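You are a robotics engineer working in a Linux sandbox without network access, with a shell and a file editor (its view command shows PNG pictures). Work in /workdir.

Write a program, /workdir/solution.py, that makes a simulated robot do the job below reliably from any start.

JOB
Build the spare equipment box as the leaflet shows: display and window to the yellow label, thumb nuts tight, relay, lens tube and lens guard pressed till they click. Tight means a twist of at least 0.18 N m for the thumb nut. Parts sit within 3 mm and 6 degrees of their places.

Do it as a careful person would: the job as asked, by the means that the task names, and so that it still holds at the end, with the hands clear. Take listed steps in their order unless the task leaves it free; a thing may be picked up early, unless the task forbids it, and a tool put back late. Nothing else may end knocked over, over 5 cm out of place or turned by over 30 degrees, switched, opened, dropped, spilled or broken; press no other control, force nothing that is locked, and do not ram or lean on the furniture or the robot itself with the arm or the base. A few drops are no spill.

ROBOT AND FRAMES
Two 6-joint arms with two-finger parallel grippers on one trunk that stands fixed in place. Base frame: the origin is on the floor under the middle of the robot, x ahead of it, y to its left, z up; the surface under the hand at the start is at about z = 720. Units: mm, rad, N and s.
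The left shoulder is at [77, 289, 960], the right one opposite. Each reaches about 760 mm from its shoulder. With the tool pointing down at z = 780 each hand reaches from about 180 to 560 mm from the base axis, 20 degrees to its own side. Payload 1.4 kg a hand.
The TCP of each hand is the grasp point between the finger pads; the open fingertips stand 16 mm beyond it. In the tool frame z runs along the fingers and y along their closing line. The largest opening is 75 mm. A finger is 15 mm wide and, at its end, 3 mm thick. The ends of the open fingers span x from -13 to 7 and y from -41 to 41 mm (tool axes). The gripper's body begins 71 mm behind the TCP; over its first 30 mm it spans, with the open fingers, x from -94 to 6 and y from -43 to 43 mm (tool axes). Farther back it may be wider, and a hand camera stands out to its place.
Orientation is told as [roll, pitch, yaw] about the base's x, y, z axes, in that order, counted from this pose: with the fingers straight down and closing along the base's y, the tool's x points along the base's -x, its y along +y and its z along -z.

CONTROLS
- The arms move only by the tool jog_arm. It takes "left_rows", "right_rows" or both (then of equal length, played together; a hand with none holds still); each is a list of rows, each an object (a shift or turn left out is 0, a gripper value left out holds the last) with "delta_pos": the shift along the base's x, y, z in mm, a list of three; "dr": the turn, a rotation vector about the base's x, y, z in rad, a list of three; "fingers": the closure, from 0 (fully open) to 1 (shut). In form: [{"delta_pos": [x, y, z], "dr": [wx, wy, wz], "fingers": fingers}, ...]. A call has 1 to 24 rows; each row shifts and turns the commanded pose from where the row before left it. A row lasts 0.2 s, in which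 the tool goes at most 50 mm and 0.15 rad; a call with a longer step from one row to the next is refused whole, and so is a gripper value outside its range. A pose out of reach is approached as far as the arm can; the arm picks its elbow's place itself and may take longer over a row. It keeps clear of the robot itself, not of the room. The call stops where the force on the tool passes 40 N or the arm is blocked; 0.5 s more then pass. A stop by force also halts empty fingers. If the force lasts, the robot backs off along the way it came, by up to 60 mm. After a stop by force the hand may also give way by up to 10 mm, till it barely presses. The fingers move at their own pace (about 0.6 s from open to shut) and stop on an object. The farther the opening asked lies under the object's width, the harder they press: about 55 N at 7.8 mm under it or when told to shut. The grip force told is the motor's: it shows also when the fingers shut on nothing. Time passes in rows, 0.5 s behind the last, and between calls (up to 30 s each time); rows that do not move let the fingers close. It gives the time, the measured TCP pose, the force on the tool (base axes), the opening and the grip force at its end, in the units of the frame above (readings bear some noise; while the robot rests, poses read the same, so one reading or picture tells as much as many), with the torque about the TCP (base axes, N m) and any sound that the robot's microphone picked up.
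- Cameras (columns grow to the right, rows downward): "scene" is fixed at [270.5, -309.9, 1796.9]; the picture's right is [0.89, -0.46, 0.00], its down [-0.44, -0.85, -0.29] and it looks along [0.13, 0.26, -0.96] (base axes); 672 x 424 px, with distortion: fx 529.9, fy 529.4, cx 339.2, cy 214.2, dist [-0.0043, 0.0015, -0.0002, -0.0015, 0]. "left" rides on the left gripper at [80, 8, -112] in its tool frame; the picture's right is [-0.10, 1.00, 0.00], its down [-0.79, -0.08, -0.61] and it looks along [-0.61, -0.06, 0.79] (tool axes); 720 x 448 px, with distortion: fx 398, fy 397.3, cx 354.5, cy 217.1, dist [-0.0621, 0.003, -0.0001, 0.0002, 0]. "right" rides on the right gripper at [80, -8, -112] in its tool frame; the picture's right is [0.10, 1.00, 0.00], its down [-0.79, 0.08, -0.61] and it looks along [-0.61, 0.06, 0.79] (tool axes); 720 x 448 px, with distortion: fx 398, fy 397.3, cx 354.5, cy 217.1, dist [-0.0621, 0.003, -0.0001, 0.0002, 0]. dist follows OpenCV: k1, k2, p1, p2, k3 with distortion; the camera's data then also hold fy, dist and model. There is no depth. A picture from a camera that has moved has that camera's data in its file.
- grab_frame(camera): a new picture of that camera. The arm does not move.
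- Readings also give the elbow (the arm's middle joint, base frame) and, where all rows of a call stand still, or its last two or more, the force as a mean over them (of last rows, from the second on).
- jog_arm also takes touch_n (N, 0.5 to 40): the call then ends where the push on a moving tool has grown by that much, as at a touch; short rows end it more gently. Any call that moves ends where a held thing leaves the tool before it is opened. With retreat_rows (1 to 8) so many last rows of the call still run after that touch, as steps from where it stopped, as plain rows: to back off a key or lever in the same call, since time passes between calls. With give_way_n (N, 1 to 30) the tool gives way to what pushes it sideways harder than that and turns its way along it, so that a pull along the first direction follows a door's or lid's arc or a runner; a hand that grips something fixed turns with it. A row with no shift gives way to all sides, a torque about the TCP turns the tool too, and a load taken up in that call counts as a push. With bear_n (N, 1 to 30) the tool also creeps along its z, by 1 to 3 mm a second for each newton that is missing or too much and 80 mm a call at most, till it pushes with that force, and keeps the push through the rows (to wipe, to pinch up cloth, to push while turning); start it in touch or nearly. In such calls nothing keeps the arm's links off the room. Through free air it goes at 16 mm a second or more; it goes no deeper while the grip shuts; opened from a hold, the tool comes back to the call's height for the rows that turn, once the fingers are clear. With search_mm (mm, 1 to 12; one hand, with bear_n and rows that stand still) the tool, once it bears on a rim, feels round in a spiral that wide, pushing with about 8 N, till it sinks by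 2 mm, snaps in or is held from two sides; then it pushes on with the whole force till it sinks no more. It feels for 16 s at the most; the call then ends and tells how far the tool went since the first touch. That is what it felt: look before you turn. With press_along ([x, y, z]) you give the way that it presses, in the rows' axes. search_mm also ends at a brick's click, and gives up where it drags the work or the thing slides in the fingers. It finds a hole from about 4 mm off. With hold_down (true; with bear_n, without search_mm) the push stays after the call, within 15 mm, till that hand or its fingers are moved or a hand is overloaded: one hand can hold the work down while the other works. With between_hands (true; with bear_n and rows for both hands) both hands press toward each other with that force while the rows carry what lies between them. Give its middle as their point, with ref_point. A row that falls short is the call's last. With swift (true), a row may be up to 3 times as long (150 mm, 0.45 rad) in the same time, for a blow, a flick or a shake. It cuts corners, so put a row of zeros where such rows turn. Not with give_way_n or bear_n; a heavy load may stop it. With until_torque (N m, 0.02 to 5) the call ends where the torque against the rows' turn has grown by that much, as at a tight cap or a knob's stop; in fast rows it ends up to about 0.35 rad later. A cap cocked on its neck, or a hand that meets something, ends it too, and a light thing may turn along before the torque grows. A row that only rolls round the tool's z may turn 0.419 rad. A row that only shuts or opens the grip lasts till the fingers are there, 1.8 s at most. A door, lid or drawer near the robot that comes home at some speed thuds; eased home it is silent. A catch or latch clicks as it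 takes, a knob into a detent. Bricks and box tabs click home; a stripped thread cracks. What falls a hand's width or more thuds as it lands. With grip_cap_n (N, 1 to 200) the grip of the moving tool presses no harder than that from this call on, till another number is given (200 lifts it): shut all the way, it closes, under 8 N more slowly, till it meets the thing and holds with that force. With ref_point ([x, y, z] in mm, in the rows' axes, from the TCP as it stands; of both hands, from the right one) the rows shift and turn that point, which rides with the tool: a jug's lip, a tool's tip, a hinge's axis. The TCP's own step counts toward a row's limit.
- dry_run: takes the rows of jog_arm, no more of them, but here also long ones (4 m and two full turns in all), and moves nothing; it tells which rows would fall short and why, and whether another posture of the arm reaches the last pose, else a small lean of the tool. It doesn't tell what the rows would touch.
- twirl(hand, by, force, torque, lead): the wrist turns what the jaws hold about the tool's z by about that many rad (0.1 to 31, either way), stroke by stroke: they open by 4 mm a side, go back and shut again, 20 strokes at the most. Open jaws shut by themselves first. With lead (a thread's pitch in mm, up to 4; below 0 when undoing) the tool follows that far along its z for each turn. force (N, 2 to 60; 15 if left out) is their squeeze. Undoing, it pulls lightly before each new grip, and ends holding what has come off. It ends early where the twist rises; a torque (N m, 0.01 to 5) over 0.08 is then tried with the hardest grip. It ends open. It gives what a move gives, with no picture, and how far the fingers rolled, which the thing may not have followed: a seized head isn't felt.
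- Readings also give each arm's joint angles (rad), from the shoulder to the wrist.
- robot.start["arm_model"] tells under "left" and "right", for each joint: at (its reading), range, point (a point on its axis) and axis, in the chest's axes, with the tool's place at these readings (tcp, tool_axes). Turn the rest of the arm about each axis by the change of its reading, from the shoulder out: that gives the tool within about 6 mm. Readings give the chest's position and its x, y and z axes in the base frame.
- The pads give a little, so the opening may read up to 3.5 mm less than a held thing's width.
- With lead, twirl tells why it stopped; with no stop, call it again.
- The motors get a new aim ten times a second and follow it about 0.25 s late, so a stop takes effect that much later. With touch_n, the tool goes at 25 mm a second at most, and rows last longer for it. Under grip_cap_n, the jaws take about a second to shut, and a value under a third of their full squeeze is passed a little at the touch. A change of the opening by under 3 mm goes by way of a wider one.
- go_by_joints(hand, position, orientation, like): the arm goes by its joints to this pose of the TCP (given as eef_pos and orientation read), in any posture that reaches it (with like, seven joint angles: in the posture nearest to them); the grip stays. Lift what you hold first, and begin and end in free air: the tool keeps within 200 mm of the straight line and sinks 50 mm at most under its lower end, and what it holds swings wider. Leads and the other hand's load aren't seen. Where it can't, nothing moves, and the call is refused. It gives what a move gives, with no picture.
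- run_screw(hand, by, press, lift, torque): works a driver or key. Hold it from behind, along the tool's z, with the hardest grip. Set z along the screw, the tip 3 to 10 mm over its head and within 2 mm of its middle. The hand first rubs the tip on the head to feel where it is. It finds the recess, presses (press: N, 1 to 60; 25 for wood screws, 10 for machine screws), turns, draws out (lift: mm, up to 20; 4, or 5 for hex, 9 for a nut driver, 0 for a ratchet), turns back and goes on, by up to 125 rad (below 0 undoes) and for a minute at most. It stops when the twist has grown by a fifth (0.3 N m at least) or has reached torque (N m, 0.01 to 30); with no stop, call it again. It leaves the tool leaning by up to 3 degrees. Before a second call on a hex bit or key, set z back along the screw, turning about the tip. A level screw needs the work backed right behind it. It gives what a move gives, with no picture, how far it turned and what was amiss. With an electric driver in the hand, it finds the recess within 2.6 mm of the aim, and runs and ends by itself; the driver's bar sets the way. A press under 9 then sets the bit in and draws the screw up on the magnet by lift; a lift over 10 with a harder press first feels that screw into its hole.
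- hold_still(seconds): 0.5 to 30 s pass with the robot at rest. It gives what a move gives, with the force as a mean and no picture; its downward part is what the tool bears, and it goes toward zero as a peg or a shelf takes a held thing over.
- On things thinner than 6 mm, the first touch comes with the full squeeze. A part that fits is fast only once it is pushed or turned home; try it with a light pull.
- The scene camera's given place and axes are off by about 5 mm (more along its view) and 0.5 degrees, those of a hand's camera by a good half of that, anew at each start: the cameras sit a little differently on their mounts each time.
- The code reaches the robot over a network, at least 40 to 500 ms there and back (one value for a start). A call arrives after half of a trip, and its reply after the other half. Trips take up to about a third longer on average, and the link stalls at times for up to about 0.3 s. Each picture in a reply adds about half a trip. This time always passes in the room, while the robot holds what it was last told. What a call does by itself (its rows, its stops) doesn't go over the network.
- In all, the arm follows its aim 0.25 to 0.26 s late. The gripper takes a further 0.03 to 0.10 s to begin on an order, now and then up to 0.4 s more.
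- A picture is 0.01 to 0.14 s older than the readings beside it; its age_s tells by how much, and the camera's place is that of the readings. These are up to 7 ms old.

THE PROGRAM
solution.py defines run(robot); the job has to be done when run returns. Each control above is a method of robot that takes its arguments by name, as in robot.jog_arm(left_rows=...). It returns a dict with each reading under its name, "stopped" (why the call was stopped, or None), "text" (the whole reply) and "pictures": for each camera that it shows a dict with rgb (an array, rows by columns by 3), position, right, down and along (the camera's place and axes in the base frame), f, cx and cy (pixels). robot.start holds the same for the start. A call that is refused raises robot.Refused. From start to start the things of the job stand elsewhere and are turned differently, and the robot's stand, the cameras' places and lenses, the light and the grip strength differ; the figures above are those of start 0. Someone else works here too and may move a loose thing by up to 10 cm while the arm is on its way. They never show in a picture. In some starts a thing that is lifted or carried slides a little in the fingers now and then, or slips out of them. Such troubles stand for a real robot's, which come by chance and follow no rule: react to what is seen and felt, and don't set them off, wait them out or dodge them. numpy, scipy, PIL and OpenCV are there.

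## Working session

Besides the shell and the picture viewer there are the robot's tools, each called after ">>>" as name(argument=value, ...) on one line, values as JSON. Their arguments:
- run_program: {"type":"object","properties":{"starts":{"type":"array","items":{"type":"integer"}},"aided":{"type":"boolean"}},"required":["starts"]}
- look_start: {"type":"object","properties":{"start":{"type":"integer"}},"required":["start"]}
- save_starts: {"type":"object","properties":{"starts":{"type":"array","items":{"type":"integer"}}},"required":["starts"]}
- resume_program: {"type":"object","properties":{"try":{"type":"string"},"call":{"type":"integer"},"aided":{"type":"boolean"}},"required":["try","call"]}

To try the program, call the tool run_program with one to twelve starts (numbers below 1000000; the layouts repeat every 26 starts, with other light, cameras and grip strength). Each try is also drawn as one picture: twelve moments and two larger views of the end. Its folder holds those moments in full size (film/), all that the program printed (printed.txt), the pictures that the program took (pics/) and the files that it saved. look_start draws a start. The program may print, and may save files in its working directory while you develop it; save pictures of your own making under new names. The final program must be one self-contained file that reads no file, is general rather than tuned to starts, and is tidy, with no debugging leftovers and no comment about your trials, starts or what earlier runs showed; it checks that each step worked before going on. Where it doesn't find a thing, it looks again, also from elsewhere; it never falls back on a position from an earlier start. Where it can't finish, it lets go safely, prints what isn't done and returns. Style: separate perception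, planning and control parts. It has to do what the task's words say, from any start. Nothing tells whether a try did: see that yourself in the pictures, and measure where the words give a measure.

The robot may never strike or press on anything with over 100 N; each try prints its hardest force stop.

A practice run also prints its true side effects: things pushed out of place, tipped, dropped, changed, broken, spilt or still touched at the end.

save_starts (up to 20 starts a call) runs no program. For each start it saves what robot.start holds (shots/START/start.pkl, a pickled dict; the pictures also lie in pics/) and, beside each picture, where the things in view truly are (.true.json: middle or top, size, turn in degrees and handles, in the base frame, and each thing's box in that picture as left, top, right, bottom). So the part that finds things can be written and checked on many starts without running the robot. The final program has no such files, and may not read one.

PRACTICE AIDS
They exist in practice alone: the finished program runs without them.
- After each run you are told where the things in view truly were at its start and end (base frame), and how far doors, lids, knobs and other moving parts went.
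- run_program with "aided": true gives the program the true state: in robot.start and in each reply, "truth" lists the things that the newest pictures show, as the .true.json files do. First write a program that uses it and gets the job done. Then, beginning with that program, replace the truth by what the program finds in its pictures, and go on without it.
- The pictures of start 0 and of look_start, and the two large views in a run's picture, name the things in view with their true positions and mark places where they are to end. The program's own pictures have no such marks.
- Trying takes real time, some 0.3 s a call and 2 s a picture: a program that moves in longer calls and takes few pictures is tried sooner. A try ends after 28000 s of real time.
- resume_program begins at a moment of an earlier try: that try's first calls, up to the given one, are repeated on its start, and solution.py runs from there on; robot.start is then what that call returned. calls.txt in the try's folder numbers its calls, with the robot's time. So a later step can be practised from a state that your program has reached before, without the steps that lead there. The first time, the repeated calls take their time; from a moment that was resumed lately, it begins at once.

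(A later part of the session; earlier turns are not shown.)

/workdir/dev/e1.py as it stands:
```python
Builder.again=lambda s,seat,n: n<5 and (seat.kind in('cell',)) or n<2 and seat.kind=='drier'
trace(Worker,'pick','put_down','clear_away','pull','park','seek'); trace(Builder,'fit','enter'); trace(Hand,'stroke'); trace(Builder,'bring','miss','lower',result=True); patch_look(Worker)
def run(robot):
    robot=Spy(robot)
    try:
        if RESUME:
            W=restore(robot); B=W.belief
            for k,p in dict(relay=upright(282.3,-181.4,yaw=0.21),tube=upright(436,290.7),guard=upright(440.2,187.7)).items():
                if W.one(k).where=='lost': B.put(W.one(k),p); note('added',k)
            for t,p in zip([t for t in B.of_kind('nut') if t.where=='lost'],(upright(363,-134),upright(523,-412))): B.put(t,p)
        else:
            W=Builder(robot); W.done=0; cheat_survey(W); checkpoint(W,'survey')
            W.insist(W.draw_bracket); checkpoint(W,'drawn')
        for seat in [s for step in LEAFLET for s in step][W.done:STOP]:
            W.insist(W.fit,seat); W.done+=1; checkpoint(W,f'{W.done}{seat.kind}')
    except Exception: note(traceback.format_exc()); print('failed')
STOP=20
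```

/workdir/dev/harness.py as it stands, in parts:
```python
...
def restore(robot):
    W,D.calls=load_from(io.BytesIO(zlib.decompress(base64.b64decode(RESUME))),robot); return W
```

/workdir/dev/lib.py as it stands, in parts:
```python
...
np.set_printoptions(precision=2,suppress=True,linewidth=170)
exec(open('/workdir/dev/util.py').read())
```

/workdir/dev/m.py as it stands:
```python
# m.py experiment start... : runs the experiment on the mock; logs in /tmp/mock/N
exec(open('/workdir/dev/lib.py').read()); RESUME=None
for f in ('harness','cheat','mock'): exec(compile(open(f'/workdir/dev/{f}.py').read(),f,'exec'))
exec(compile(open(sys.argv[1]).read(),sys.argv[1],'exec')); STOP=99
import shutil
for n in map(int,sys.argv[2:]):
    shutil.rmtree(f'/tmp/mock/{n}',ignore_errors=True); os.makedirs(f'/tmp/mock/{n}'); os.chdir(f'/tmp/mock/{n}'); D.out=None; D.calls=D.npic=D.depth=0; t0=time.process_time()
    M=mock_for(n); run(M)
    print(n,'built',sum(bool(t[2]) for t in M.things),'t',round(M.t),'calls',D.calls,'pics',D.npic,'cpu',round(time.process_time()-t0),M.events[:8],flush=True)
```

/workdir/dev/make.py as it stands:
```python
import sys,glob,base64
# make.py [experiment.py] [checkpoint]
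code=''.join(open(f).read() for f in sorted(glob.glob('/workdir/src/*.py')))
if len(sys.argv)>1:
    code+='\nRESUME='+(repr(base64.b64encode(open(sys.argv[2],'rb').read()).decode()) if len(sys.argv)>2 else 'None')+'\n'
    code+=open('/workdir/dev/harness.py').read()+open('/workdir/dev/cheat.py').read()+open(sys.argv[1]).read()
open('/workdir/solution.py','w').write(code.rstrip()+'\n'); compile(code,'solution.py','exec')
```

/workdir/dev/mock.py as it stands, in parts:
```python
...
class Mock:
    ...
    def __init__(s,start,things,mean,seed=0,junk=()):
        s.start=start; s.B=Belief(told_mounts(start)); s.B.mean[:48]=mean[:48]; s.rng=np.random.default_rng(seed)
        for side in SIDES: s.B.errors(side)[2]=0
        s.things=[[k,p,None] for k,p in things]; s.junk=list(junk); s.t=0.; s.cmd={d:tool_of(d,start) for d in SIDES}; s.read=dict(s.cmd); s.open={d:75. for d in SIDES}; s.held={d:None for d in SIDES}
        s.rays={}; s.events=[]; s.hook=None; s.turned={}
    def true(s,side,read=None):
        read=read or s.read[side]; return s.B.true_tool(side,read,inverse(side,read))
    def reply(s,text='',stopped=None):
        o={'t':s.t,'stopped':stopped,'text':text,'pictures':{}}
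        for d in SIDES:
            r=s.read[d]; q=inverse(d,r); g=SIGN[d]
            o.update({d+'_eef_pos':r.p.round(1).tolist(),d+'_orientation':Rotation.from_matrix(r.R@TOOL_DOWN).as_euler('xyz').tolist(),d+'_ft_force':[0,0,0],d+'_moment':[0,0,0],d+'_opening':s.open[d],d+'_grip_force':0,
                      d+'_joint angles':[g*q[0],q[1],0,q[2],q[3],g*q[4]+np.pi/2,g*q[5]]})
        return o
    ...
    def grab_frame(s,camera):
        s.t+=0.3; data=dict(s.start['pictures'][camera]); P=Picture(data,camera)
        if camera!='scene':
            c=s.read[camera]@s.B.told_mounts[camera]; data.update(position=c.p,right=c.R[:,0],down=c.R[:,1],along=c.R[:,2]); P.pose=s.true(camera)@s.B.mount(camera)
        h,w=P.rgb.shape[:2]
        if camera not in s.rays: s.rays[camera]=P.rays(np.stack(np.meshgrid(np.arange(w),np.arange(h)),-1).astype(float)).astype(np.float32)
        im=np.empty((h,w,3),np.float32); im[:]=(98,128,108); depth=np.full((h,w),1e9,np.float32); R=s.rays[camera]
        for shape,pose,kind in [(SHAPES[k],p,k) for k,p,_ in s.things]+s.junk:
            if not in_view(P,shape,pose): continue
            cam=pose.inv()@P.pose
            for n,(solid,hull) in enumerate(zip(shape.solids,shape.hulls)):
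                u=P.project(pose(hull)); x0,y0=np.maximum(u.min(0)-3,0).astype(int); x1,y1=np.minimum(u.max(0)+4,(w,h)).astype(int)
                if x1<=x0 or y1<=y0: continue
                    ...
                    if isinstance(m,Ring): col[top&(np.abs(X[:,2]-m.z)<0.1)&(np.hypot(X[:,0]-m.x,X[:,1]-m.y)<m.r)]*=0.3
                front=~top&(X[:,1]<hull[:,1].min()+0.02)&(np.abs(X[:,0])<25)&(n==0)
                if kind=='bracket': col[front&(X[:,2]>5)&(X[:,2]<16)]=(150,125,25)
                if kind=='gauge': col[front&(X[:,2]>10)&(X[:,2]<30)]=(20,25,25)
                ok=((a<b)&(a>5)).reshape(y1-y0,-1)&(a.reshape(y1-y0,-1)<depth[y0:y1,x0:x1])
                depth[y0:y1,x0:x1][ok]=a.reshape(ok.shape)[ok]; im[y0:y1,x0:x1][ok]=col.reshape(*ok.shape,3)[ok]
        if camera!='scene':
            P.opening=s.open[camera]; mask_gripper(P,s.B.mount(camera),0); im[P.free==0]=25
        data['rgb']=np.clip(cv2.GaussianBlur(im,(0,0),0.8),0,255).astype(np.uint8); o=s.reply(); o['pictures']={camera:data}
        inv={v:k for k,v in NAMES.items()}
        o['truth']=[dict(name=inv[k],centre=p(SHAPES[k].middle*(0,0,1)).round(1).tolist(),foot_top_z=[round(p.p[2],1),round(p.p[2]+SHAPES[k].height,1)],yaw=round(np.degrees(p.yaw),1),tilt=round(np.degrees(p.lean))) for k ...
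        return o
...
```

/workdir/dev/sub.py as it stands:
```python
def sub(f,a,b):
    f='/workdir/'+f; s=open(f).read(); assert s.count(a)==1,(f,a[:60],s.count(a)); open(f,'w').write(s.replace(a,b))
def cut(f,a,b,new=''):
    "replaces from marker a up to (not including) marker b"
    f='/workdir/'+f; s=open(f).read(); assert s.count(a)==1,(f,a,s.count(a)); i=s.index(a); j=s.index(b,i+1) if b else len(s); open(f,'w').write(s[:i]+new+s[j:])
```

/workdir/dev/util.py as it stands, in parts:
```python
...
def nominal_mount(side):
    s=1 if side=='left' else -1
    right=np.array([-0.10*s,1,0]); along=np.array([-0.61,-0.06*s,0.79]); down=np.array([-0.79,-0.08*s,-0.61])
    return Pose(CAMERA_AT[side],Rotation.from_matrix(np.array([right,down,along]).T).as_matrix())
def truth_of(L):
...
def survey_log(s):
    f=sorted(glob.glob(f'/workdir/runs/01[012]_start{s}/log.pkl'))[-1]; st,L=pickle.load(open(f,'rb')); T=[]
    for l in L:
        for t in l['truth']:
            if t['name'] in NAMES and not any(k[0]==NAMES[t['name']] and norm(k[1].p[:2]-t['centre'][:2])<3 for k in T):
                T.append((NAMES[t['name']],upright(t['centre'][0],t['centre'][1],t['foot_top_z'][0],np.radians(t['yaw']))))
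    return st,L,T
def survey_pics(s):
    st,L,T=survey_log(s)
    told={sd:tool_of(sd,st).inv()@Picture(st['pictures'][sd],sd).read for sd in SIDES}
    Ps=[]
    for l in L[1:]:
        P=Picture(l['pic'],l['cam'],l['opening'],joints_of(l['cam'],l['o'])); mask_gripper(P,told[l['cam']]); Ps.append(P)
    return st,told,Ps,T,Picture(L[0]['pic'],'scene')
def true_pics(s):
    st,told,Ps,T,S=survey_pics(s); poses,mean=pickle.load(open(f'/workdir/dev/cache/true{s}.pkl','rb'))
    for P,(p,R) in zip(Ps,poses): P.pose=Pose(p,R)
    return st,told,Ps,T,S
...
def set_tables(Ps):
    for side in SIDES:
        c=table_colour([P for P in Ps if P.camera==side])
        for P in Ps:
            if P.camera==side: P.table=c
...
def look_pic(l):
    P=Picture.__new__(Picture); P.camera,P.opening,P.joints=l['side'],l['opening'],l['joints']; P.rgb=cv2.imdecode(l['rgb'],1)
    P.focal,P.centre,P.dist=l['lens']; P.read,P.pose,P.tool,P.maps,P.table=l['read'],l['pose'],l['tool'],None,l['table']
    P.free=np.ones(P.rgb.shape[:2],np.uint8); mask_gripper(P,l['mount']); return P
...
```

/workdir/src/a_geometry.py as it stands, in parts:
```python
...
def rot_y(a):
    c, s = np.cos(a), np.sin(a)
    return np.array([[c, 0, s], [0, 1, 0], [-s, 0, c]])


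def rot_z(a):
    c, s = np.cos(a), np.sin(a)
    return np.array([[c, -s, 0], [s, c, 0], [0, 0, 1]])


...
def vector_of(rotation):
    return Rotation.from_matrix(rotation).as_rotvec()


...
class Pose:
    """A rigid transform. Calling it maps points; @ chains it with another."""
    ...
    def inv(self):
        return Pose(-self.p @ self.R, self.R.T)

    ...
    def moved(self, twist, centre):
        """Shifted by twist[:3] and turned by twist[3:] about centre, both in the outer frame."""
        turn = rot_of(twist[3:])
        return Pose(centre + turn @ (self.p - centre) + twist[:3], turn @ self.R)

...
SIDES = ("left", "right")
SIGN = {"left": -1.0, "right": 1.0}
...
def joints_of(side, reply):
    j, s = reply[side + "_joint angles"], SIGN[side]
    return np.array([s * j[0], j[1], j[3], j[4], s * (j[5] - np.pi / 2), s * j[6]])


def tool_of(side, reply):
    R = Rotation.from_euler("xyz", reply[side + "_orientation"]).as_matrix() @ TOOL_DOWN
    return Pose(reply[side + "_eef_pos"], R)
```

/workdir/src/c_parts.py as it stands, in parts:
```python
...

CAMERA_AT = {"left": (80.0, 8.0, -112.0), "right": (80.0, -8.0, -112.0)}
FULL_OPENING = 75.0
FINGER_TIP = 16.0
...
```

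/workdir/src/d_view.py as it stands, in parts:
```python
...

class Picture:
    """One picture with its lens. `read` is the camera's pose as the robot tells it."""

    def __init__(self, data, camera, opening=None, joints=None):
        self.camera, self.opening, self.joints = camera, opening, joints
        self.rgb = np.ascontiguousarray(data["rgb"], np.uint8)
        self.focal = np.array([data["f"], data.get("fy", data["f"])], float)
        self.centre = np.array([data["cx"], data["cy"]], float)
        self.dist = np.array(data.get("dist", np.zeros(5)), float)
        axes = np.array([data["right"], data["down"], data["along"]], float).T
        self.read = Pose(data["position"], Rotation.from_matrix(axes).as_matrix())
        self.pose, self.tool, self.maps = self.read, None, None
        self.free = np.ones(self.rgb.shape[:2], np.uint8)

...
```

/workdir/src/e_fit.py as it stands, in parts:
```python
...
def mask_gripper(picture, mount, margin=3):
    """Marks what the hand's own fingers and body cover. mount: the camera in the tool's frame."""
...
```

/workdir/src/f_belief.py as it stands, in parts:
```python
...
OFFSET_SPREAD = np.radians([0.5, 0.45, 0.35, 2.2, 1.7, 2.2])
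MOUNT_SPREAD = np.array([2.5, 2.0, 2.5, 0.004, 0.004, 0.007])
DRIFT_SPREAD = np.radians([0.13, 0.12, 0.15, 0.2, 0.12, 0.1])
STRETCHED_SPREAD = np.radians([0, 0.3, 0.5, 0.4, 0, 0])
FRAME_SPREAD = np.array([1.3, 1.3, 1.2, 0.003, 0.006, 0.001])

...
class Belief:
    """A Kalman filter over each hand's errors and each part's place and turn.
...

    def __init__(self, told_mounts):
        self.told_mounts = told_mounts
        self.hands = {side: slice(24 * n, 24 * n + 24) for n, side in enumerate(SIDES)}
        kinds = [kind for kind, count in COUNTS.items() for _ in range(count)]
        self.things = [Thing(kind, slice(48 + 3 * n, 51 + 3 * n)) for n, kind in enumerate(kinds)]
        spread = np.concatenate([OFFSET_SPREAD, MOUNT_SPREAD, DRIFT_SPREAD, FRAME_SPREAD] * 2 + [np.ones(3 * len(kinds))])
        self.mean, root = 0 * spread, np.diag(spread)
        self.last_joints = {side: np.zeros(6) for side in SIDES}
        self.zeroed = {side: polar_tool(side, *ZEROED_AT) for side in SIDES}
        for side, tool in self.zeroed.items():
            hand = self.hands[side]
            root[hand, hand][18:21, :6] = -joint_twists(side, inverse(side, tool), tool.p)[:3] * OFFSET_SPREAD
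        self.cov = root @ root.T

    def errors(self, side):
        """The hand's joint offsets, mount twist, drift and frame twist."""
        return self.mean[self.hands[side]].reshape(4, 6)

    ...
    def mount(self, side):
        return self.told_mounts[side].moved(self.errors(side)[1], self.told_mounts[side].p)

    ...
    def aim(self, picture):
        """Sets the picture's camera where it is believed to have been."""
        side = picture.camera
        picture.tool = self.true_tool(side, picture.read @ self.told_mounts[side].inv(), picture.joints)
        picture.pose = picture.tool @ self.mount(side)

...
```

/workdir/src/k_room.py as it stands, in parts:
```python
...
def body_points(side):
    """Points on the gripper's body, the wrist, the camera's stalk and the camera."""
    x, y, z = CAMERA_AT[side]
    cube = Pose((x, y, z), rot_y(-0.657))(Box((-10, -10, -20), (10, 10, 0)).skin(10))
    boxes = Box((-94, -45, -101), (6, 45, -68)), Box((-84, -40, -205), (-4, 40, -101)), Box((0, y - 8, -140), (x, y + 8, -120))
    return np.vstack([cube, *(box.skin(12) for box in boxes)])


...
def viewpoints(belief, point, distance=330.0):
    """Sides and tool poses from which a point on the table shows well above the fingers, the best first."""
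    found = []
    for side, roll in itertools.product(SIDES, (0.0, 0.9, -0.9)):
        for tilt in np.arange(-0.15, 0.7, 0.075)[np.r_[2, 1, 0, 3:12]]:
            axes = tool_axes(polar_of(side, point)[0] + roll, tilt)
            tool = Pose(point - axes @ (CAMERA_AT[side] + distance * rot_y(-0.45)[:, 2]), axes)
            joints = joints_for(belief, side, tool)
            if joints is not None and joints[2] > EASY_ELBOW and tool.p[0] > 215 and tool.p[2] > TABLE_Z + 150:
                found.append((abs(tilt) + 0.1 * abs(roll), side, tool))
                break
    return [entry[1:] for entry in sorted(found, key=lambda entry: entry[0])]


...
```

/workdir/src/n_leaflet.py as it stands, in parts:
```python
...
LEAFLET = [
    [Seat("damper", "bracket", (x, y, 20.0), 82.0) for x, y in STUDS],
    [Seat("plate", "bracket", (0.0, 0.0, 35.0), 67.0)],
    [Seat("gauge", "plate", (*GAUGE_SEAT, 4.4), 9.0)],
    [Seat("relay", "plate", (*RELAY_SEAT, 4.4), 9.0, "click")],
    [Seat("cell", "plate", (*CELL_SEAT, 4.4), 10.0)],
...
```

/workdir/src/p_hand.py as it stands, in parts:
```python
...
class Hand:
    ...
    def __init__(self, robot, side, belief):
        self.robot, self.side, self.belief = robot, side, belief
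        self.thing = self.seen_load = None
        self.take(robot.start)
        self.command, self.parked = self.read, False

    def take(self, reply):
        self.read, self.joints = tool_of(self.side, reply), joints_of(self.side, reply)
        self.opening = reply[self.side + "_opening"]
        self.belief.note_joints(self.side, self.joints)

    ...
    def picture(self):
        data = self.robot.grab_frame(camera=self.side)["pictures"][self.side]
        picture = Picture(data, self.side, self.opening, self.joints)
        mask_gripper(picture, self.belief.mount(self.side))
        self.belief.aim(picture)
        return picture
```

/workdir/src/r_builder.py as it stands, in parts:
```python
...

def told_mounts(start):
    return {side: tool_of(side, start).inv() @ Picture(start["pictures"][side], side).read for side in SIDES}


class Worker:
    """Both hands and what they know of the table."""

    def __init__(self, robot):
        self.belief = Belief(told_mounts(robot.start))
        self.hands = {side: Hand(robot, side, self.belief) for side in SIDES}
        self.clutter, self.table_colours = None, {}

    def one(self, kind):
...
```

```bash
cd /workdir && cat > /tmp/ed.py <<'E'
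exec(open('/workdir/dev/sub.py').read())
sub('src/c_parts.py','''CAMERA_AT = {"left": (80.0, 8.0, -112.0), "right": (80.0, -8.0, -112.0)}
''','''MOUNTS = {side: Pose((80, -8 * SIGN[side], -112), rot_z(-0.1 * SIGN[side]) @ rot_y(-0.66) @ rot_z(np.pi / 2)) for side in SIDES}
''')
sub('src/k_room.py','''    x, y, z = CAMERA_AT[side]
    cube = Pose((x, y, z), rot_y(-0.657))(Box''','''    x, y, _ = MOUNTS[side].p
    cube = MOUNTS[side](Box''')
sub('src/k_room.py','CAMERA_AT[side] + distance','MOUNTS[side].p + distance')
cut('src/d_view.py','    """One picture with','        self.rgb =','''    """A hand's picture with its lens and the arm's readings. Its true poses are set by the belief."""

    def __init__(self, side, reply):
        data = reply["pictures"][side]
        self.side, self.opening = side, reply[side + "_opening"]
        self.read, self.joints = tool_of(side, reply), joints_of(side, reply)
''')
cut('src/d_view.py','        axes = np.array([data','        self.free =','''        self.tool, self.pose = self.read, self.read @ MOUNTS[side]
        self.maps = self.table = None
''')
s=open('/workdir/src/f_belief.py').read()
s=s.replace('''    def __init__(self, told_mounts):
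        self.told_mounts = told_mounts
''','''    def __init__(self):
''').replace('self.told_mounts[side].moved(self.errors(side)[1], self.told_mounts[side].p)','MOUNTS[side].moved(self.errors(side)[1], MOUNTS[side].p)')
s=s.replace('picture.read @ self.told_mounts[side].inv()','picture.read').replace('picture.camera','picture.side')
s=s.replace('[2.5, 2.0, 2.5, 0.004, 0.004, 0.007]','[2.3, 2.0, 2.3, 0.004, 0.004, 0.01]').replace('[1.3, 1.3, 1.2, 0.003, 0.006, 0.001]','[0.8, 0.8, 1.0, 0.003, 0.006, 0.001]')
open('/workdir/src/f_belief.py','w').write(s)
cut('src/r_builder.py','def told_mounts','class Worker')
sub('src/r_builder.py','Belief(told_mounts(robot.start))','Belief()')
sub('src/p_hand.py','''        data = self.robot.grab_frame(camera=self.side)["pictures"][self.side]
        picture = Picture(data, self.side, self.opening, self.joints)
''','''        reply = self.robot.grab_frame(camera=self.side)
        self.take(reply)
        picture = Picture(self.side, reply)
''')
# dev
sub('dev/mock.py','Belief(told_mounts(start))','Belief()')
sub('dev/mock.py',"""data=dict(s.start['pictures'][camera]); P=Picture(data,camera)
        if camera!='scene':
            c=s.read[camera]@s.B.told_mounts[camera]; data.update(position=c.p,right=c.R[:,0],down=c.R[:,1],along=c.R[:,2]); P.pose=s.true(camera)@s.B.mount(camera)
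""","""data=dict(s.start['pictures'][camera]); P=Picture(camera,s.start); P.pose=s.true(camera)@s.B.mount(camera)
""")
cut('dev/util.py','def survey_pics','def true_pics','''def survey_pics(s):
    st,L,T=survey_log(s); Ps=[]
    for l in L[1:]:
        P=Picture(l['cam'],{**l['o'],'pictures':{l['cam']:l['pic']}}); P.camera=P.side; mask_gripper(P,MOUNTS[P.side]); Ps.append(P)
    return st,MOUNTS,Ps,T,L[0]['pic']
''')
sub('dev/util.py','P.camera,P.opening,P.joints=l','P.side,P.opening,P.joints=l')
sub('dev/util.py','Pose(CAMERA_AT[side],','Pose(MOUNTS[side].p,')
s=open('/workdir/dev/cheat.py').read().replace('P.camera','P.side'); open('/workdir/dev/cheat.py','w').write(s)
sub('dev/e1.py',"            W=restore(robot); B=W.belief\n","""            W=restore(robot); B=W.belief
            if hasattr(B,'told_mounts'):
                for s in SIDES:
                    m=B.told_mounts[s]; B.errors(s)[1]+=np.r_[m.p-MOUNTS[s].p,vector_of(m.R@MOUNTS[s].R.T)]
                B.cov[:48,:48]+=Belief().cov[:48,:48]*0.3**2; del B.told_mounts
""")
E
python /tmp/ed.py; python - <<'E'
exec(open('/workdir/dev/lib.py').read())
for s in SIDES: print(np.degrees(vector_of(MOUNTS[s].R@nominal_mount(s).R.T)))
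E
grep -n "\.camera\b" src/*.py; python dev/make.py dev/e1.py runs/023_start28/ck/0355_7relay.z; ls runs/023_start28/ck; timeout 500 python dev/m.py dev/e1.py 28; tail -3 /tmp/mock/28/log.txt
```

```text
[ 0.05 -0.14  0.01]
[-0.05 -0.14 -0.01]
0355_7relay.z
failed
28 built 19 t 1010 calls 631 pics 254 cpu 132 []
    raise Trouble(f"no {seat.kind} is at hand")
Trouble: no guard is at hand
```

```bash
cd /workdir && sed -i 's/rot_y(-0.66)/rot_y(-0.658)/' src/c_parts.py && python dev/make.py dev/e1.py runs/021_start28/ck/0333_6gauge.z
```

```text
(no output)
```

>>> resume_program(try="021_start28", call=333, aided=true)

```text
start 28: the program ran to its end; ended at 687 s after 2 calls; force stops 0; side effects: none; picture: runs/024_start28/film.png
truly, at the start (base frame, mm): stud bracket middle [597.0, -18.0, 771.0], turned -145.0 degrees; damper middle [323.0, 281.0, 727.0], turned 72.0 degrees; spacer sleeve middle [446.0, 238.0, 743.0], turned -166.0 degrees; damper middle [332.0, 14.0, 727.0], turned 136.0 degrees; spacer sleeve middle [483.0, 117.0, 743.0], turned -41.0 degrees; damper middle [372.0, 285.0, 727.0], turned 72.0 degrees; spacer sleeve middle [452.0, 4.0, 743.0], turned -157.0 degrees; damper middle [326.0, -100.0, 727.0], turned 75.0 degrees; spacer sleeve middle [646.0, 136.0, 743.0], turned 175.0 degrees; carrier plate middle [596.0, 250.0, 727.0], turned -94.0 degrees; spare gauge middle [596.0, -362.0, 741.0], turned -98.0 degrees; backup cell middle [537.0, 113.0, 737.0], turned 34.0 degrees; drier cartridge middle [404.0, 46.0, 737.0], turned 73.0 degrees; hood middle [572.0, -215.0, 755.0], turned -174.0 degrees; thumb nut middle [410.0, -9.0, 727.0], turned 175.0 degrees; thumb nut middle [435.0, -159.0, 727.0], turned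 -21.0 degrees
truly, at the end (base frame, mm): stud bracket middle [310.0, 2.0, 771.0], turned 131.0 degrees; damper middle [318.0, -69.0, 747.0], turned 47.0 degrees; spacer sleeve middle [446.0, 238.0, 743.0], turned -166.0 degrees; damper middle [242.0, 20.0, 747.0], turned 161.0 degrees; spacer sleeve middle [483.0, 117.0, 743.0], turned -41.0 degrees; spacer sleeve middle [445.0, -274.0, 743.0], turned 118.0 degrees; spacer sleeve middle [646.0, 136.0, 743.0], turned 175.0 degrees; carrier plate middle [309.0, 3.0, 762.0], turned 131.0 degrees; spare gauge middle [329.0, 20.0, 781.0], turned 130.0 degrees; backup cell middle [537.0, 113.0, 737.0], turned 34.0 degrees; drier cartridge middle [398.0, 150.0, 737.0], turned 85.0 degrees; hood middle [572.0, -215.0, 755.0], turned -174.0 degrees; thumb nut middle [397.0, -223.0, 727.0], turned 172.0 degrees; thumb nut middle [435.0, -159.0, 727.0], turned -21.0 degrees; thumb nut middle [363.0, -134.0, 727.0], turned 87.0 degrees; thumb nut middle [523.0, -412.0, 727.0], turned 16.0 degrees
failed
```

```bash
cd /workdir && tail -8 runs/024_start28/log.txt | cut -c1-200; grep -n "l\['o'\]\|'o'" dev/survey0.py dev/base0.py | head
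```

```text
  File "solution.py", line 1573, in take
    self.read, self.joints = tool_of(self.side, reply), joints_of(self.side, reply)
                             ~~~~~~~^^^^^^^^^^^^^^^^^^
  File "solution.py", line 184, in tool_of
    R = Rotation.from_euler("xyz", reply[side + "_orientation"]).as_matrix() @ TOOL_DOWN
                                   ~~~~~^^^^^^^^^^^^^^^^^^^^^^^
KeyError: 'right_orientation'
```

```bash
cd /workdir && cat > /tmp/ed.py <<'E'
exec(open('/workdir/dev/sub.py').read())
cut('src/d_view.py','''    """A hand's picture''','        self.rgb =','''    """A hand's picture with its lens and the arm's readings. Its true poses are set by the belief."""

    def __init__(self, side, data, read, joints, opening):
        self.side, self.read, self.joints, self.opening = side, read, joints, opening
''')
sub('src/d_view.py','class Picture:','''def told_camera(data):
    axes = np.array([data["right"], data["down"], data["along"]], float).T
    return Pose(data["position"], Rotation.from_matrix(axes).as_matrix())


class Picture:''')
sub('src/p_hand.py','''        reply = self.robot.grab_frame(camera=self.side)
        self.take(reply)
        picture = Picture(self.side, reply)
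''','''        """Takes a picture. The camera's told pose is off by a steady twist, but else it is the newest reading."""
        data = self.robot.grab_frame(camera=self.side)["pictures"][self.side]
        told, camera = told_camera(data), self.read @ MOUNTS[self.side]
        self.camera_twists.append([*(camera.p - told.p), *vector_of(camera.R @ told.R.T)])
        self.read = told.moved(np.median(self.camera_twists, 0), told.p) @ MOUNTS[self.side].inv()
        picture = Picture(self.side, data, self.read, self.joints, self.opening)
''')
sub('src/p_hand.py','''        self.thing = self.seen_load = None
''','''        self.thing, self.seen_load, self.camera_twists = None, None, []
''')
sub('dev/mock.py',"P=Picture(camera,s.start); P.pose=s.true(camera)@s.B.mount(camera)\n","P=Picture(camera,data,s.read[camera],None,0); P.pose=s.true(camera)@s.B.mount(camera)\n        c=s.read[camera]@MOUNTS[camera]; data.update(position=c.p+(1,-1,0.5),right=c.R[:,0],down=c.R[:,1],along=c.R[:,2])\n")
sub('dev/mock.py',"o=s.reply(); o['pictures']={camera:data}","o=dict(t=s.t,text='',stopped=None); o['pictures']={camera:data}")
cut('dev/util.py','def survey_pics','def true_pics','''def survey_pics(s):
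    st,L,T=survey_log(s); Ps=[]; tw={}
    for side in SIDES:
        pairs=[(told_camera(l['pic']),tool_of(side,l['o'])@MOUNTS[side]) for l in L[1:] if l['cam']==side]
        tw[side]=np.median([[*(c.p-t.p),*vector_of(c.R@t.R.T)] for t,c in pairs],0)
    for l in L[1:]:
        side=l['cam']; t=told_camera(l['pic'])
        P=Picture(side,l['pic'],t.moved(tw[side],t.p)@MOUNTS[side].inv(),joints_of(side,l['o']),l['opening']); P.camera=side; mask_gripper(P,MOUNTS[side]); Ps.append(P)
    return st,MOUNTS,Ps,T,L[0]['pic']
''')
sub('dev/e1.py',"                    m=B.told_mounts[s];","                    W.hands[s].camera_twists=[]; m=B.told_mounts[s];")
E
python /tmp/ed.py; sed -i 's/^STOP=20/STOP=20/' dev/e1.py; cat > /tmp/e.py <<'E'
exec(open('/workdir/dev/e1.py').read())
LEAFLET[1:]=[]; LEAFLET[0][1:]=[]
E
timeout 500 python dev/m.py /tmp/e.py 28; tail -3 /tmp/mock/28/log.txt | cut -c1-200; python dev/make.py dev/e1.py runs/021_start28/ck/0333_6gauge.z
```

```text
28 built 1 t 285 calls 191 pics 72 cpu 37 []
[190 284s]    ~ jog_a l 9 [-0.1  1.3 98. ]  at [322.9, -51.3, 858.1] F [0, 0, 0] M [0, 0, 0] op 30.0  
[191 285s]    look damper#1:0.79/60[-0.  -0.2] bracket#0:0.91/162[-0.1 -0.3] relay#7:0.97/56[ 0.1 -0.3] damper#4:0.89/52[ 0.1 -0.2] | low:  tool [322.8 -64.2 853.7]
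[191 285s] CHECKPOINT 1damper real 38s cpu 38s pics 72
```

>>> resume_program(try="021_start28", call=333, aided=true)

```text
start 28: the program ran to its end; ended at 699 s after 10 calls; force stops 0; side effects: none; picture: runs/025_start28/film.png
truly, at the start (base frame, mm): stud bracket middle [597.0, -18.0, 771.0], turned -145.0 degrees; damper middle [323.0, 281.0, 727.0], turned 72.0 degrees; spacer sleeve middle [446.0, 238.0, 743.0], turned -166.0 degrees; damper middle [332.0, 14.0, 727.0], turned 136.0 degrees; spacer sleeve middle [483.0, 117.0, 743.0], turned -41.0 degrees; damper middle [372.0, 285.0, 727.0], turned 72.0 degrees; spacer sleeve middle [452.0, 4.0, 743.0], turned -157.0 degrees; damper middle [326.0, -100.0, 727.0], turned 75.0 degrees; spacer sleeve middle [646.0, 136.0, 743.0], turned 175.0 degrees; carrier plate middle [596.0, 250.0, 727.0], turned -94.0 degrees; spare gauge middle [596.0, -362.0, 741.0], turned -98.0 degrees; backup cell middle [537.0, 113.0, 737.0], turned 34.0 degrees; drier cartridge middle [404.0, 46.0, 737.0], turned 73.0 degrees; hood middle [572.0, -215.0, 755.0], turned -174.0 degrees; thumb nut middle [410.0, -9.0, 727.0], turned 175.0 degrees; thumb nut middle [435.0, -159.0, 727.0], turned -21.0 degrees
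truly, at the end (base frame, mm): stud bracket middle [310.0, 2.0, 771.0], turned 131.0 degrees; damper middle [318.0, -69.0, 747.0], turned 47.0 degrees; spacer sleeve middle [446.0, 238.0, 743.0], turned -166.0 degrees; damper middle [242.0, 20.0, 747.0], turned 161.0 degrees; spacer sleeve middle [483.0, 117.0, 743.0], turned -41.0 degrees; spacer sleeve middle [445.0, -274.0, 743.0], turned 118.0 degrees; spacer sleeve middle [646.0, 136.0, 743.0], turned 175.0 degrees; carrier plate middle [309.0, 3.0, 762.0], turned 131.0 degrees; spare gauge middle [329.0, 20.0, 781.0], turned 130.0 degrees; backup cell middle [537.0, 113.0, 737.0], turned 34.0 degrees; drier cartridge middle [398.0, 150.0, 737.0], turned 85.0 degrees; hood middle [572.0, -215.0, 755.0], turned -174.0 degrees; thumb nut middle [397.0, -223.0, 727.0], turned 172.0 degrees; thumb nut middle [435.0, -159.0, 727.0], turned -21.0 degrees; thumb nut middle [363.0, -134.0, 727.0], turned 87.0 degrees; thumb nut middle [523.0, -412.0, 727.0], turned 16.0 degrees
failed
```

```bash
cd /workdir && grep -v "^  " runs/025_start28/log.txt | tail -18 | cut -c1-220; tail -12 runs/025_start28/log.txt | cut -c1-200
```

```text
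[333 0s] fit Seat(relay (-31.0, 29.3, 4.4))
[333 0s]  bring Seat(relay (-31.0, 29.3, 4.4))
[333 0s]   -> M(relay#7 G(right w18 t0 h12 o38 c0.0 at[ 283. -181.  750.] ) -> P([308.5 -39.6 759.4] y131) h131)
[333 0s]  pick relay#7 G(right w18 t0 h12 o38 c0.0 at[ 283. -181.  750.] )
[334 687s]     ~ jog_a r 24 [ -39.2 -210.   -36.5]  at [283.7, -169.5, 806.6] F [-0.9, 0.7, 2.1] M [-0.01, 0.03, 0.0] op 38.3  
[335 687s]     look relay#7:0.82/102 nut#18:0.77/50[0.7 0.3] damper#1:0.75/21[0.1 0.1] nut#16:0.76/17[ 1.1 -0.4] | low:  tool [ 285.8 -179.9  803. ]
[336 689s]     ~ jog_a r 3 [ -1.1  -0.8 -31.6]  at [279.9, -170.7, 775.5] F [0.4, 0.4, 2.1] M [-0.01, 0.0, 0.01] op 38.3  
[337 689s]     look relay#7:0.75/120[ 1.  -0.7] nut#18:0.81/42[0.7 0.4] damper#1:0.69/24[0.  0.1] nut#17:0.65/39[0.3 0.2] | low:  tool [ 282.8 -182.   771.6]
[338 692s]     ~ jog_a r 2 [  0.3   0.8 -20.9]  at [280.8, -170.0, 755.8] F [-1.1, -0.4, 1.4] M [0.01, 0.04, 0.01] op 38.3  
[339 692s]     look relay#7:0.61/138[ 1.  -0.7] nut#18:0.80/37[0.7 0.4] damper#1:0.63/21[0.  0.1] plate#5:0.57/177[ 1.1 -0. ] | low:  tool [ 284.1 -181.4  752.2]
[340 694s]     ~ jog_a r 2 [0. 0. 0.]  at [280.6, -170.2, 755.1] F [-0.2, -0.6, 1.2] M [-0.01, -0.01, -0.03] op 17.0  
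[341 694s]     look relay#7:0.71/65 damper#1:0.69/26[0. 0.] nut#16:0.62/34[ 1.1 -0.4] plate#5:0.57/200[ 1.1 -0.1] | low:  tool [ 284.  -181.6  751.5]
[342 696s]     ~ jog_a r 2 [ 0.1 -0.4 20. ]  at [281.6, -170.5, 774.2] F [0.0, -0.3, -1.9] M [0.0, -0.05, 0.01] op 17.0  
[343 699s]    ~ jog_a r 24 [ 20.4  89.8 113.9]  at [281.2, -167.8, 884.5] F [1.5, 1.8, -0.7] M [0.01, 0.03, 0.01] op 0.0 stopped in row 9 (right hand): the held thing left the tool; the commanded pose is now the measured
[343 699s]  TROUBLE the right hand did not get to its place: stopped in row 9 (right hand): the held thing left the tool; the commanded pose is now the measured one
[343 699s] Traceback (most recent call last):
<run_path>.Trouble: the right hand did not get to its place: stopped in row 9 (right hand): the held thing left the tool; the commanded pose is now the measured one

    self.cross(hand, goal, opening)
    ~~~~~~~~~~^^^^^^^^^^^^^^^^^^^^^
  File "solution.py", line 1699, in cross
    hand.travel(ends, goal, opening)
    ~~~~~~~~~~~^^^^^^^^^^^^^^^^^^^^^
  File "solution.py", line 1650, in travel
    self.glide(readings + self.line(readings[-1], goal, pace), fingers)
    ~~~~~~~~~~^^^^^^^^^^^^^^^^^^^^^^^^^^^^^^^^^^^^^^^^^^^^^^^^^^^^^^^^^
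  File "solution.py", line 1631, in glide
    raise Trouble(f"the {self.side} hand did not get to its place: {reply['stopped'] or 'out of reach'}")
<run_path>.Trouble: the right hand did not get to its place: stopped in row 9 (right hand): the held thing left the tool; the commanded pose is now the measured one
```

View /workdir/runs/025_start28/film.png

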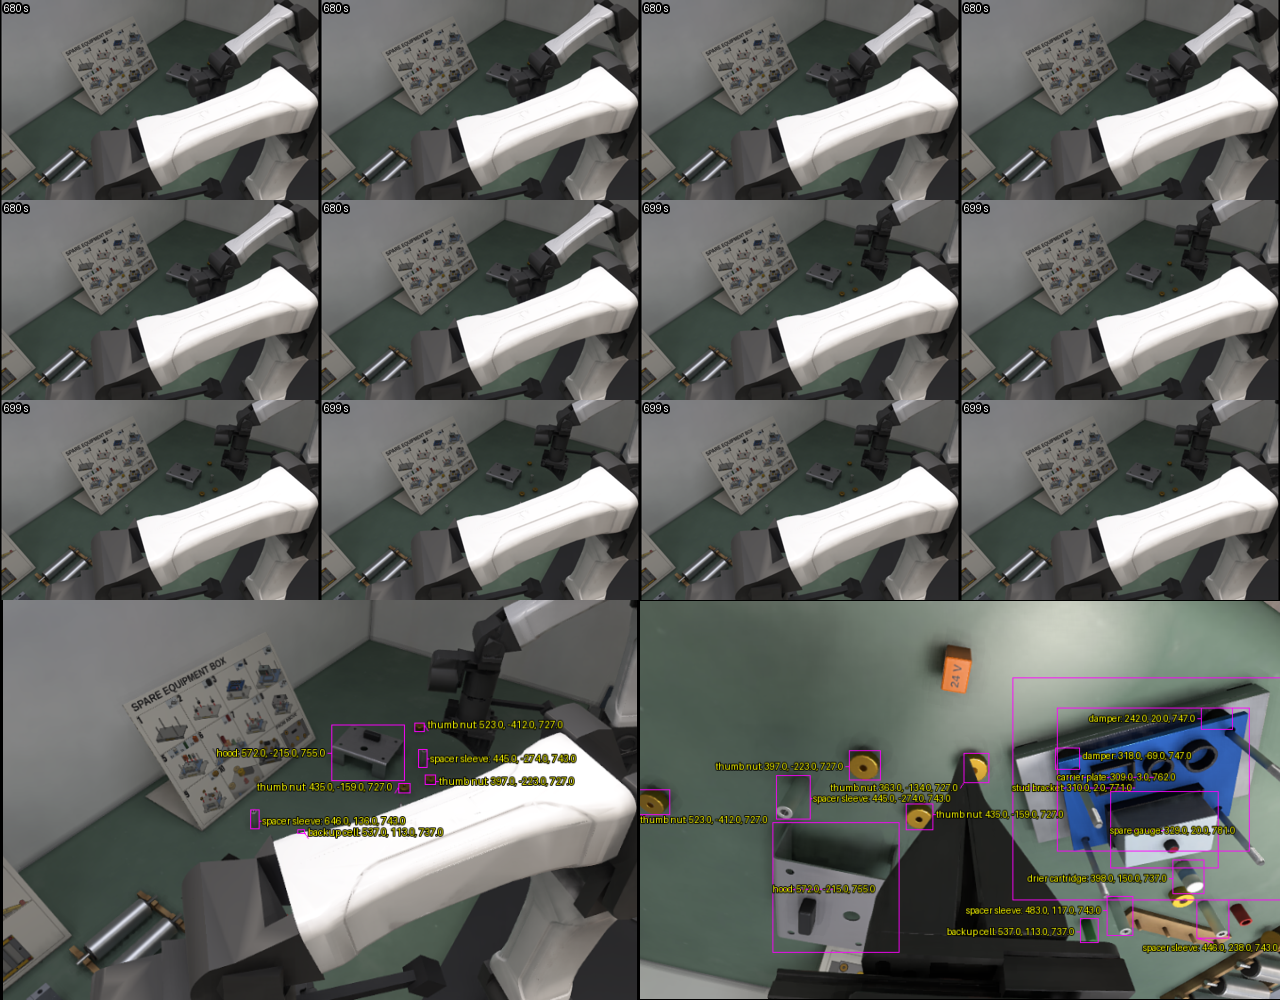

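```bash
cd /workdir && grep "^\[343.*~" runs/025_start28/log.txt; cat runs/025_start28/printed.txt; tail -3 runs/025_start28/calls.txt
```

```text
[343 699s]    ~ jog_a r 24 [ 20.4  89.8 113.9]  at [281.2, -167.8, 884.5] F [1.5, 1.8, -0.7] M [0.01, 0.03, 0.01] op 0.0 stopped in row 9 (right hand): the held thing left the tool; the commanded pose is now the measured one stopped in row 9 (right hand): the held thing left the tool; the commanded pose is now the measured one
failed
341 694.4 s grab_frame
342 696.2 s jog_arm
343 699.1 s jog_arm
```

```bash
cd /workdir && wc -l src/*.py dev/*.py && ls runs
```

```text
   187 src/a_geometry.py
   162 src/b_shapes.py
    45 src/c_parts.py
    66 src/d_view.py
   200 src/e_fit.py
   196 src/f_belief.py
   192 src/g_detect.py
   168 src/k_room.py
   164 src/l_grips.py
   104 src/m_drag.py
    39 src/n_leaflet.py
   143 src/p_hand.py
   168 src/r_builder.py
   107 src/s_steps.py
    73 dev/base0.py
    26 dev/cheat.py
    77 dev/dims.py
    21 dev/e1.py
    17 dev/e2.py
    92 dev/harness.py
    16 dev/k0.py
    19 dev/k1.py
    56 dev/k2.py
    23 dev/k3.py
    10 dev/k4.py
    57 dev/k5.py
    10 dev/k6.py
     9 dev/k7.py
    60 dev/k8.py
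    25 dev/kin.py
    38 dev/kin2.py
    14 dev/lay.py
    30 dev/lay2.py
     7 dev/lib.py
     9 dev/m.py
     7 dev/make.py
   130 dev/mock.py
    12 dev/mont.py
     5 dev/sub.py
    28 dev/survey0.py
    22 dev/t1.py
    15 dev/t10.py
    11 dev/t11.py
     6 dev/t12.py
    10 dev/t13.py
     6 dev/t14.py
    11 dev/t15.py
    10 dev/t16.py
    13 dev/t17.py
     6 dev/t18.py
     8 dev/t19.py
    11 dev/t2.py
    11 dev/t3.py
    14 dev/t4.py
    16 dev/t5.py
    30 dev/t6.py
    20 dev/t7.py
    12 dev/t8.py
    10 dev/t9.py
    82 dev/util.py
     9 dev/z.py
  3145 total
002_start1
004_start0
005_start0
006_start0
007_start0
007_start13
007_start19
007_start7
008_start13
009_start13
009_start39
010_start26
010_start27
010_start28
010_start29
010_start30
010_start31
010_start32
010_start33
010_start34
010_start35
010_start36
010_start37
011_start38
011_start40
011_start41
011_start42
011_start43
011_start44
011_start45
011_start46
011_start47
011_start48
011_start49
011_start50
012_start39
012_start51
013_start28
013_start34
014_start28
015_start28
015_start34
015_start51
016_start34
017_start34
018_start28
018_start34
018_start51
019_start28
019_start34
020_start28
021_start28
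022_start28
023_start28
024_start28
025_start28
```

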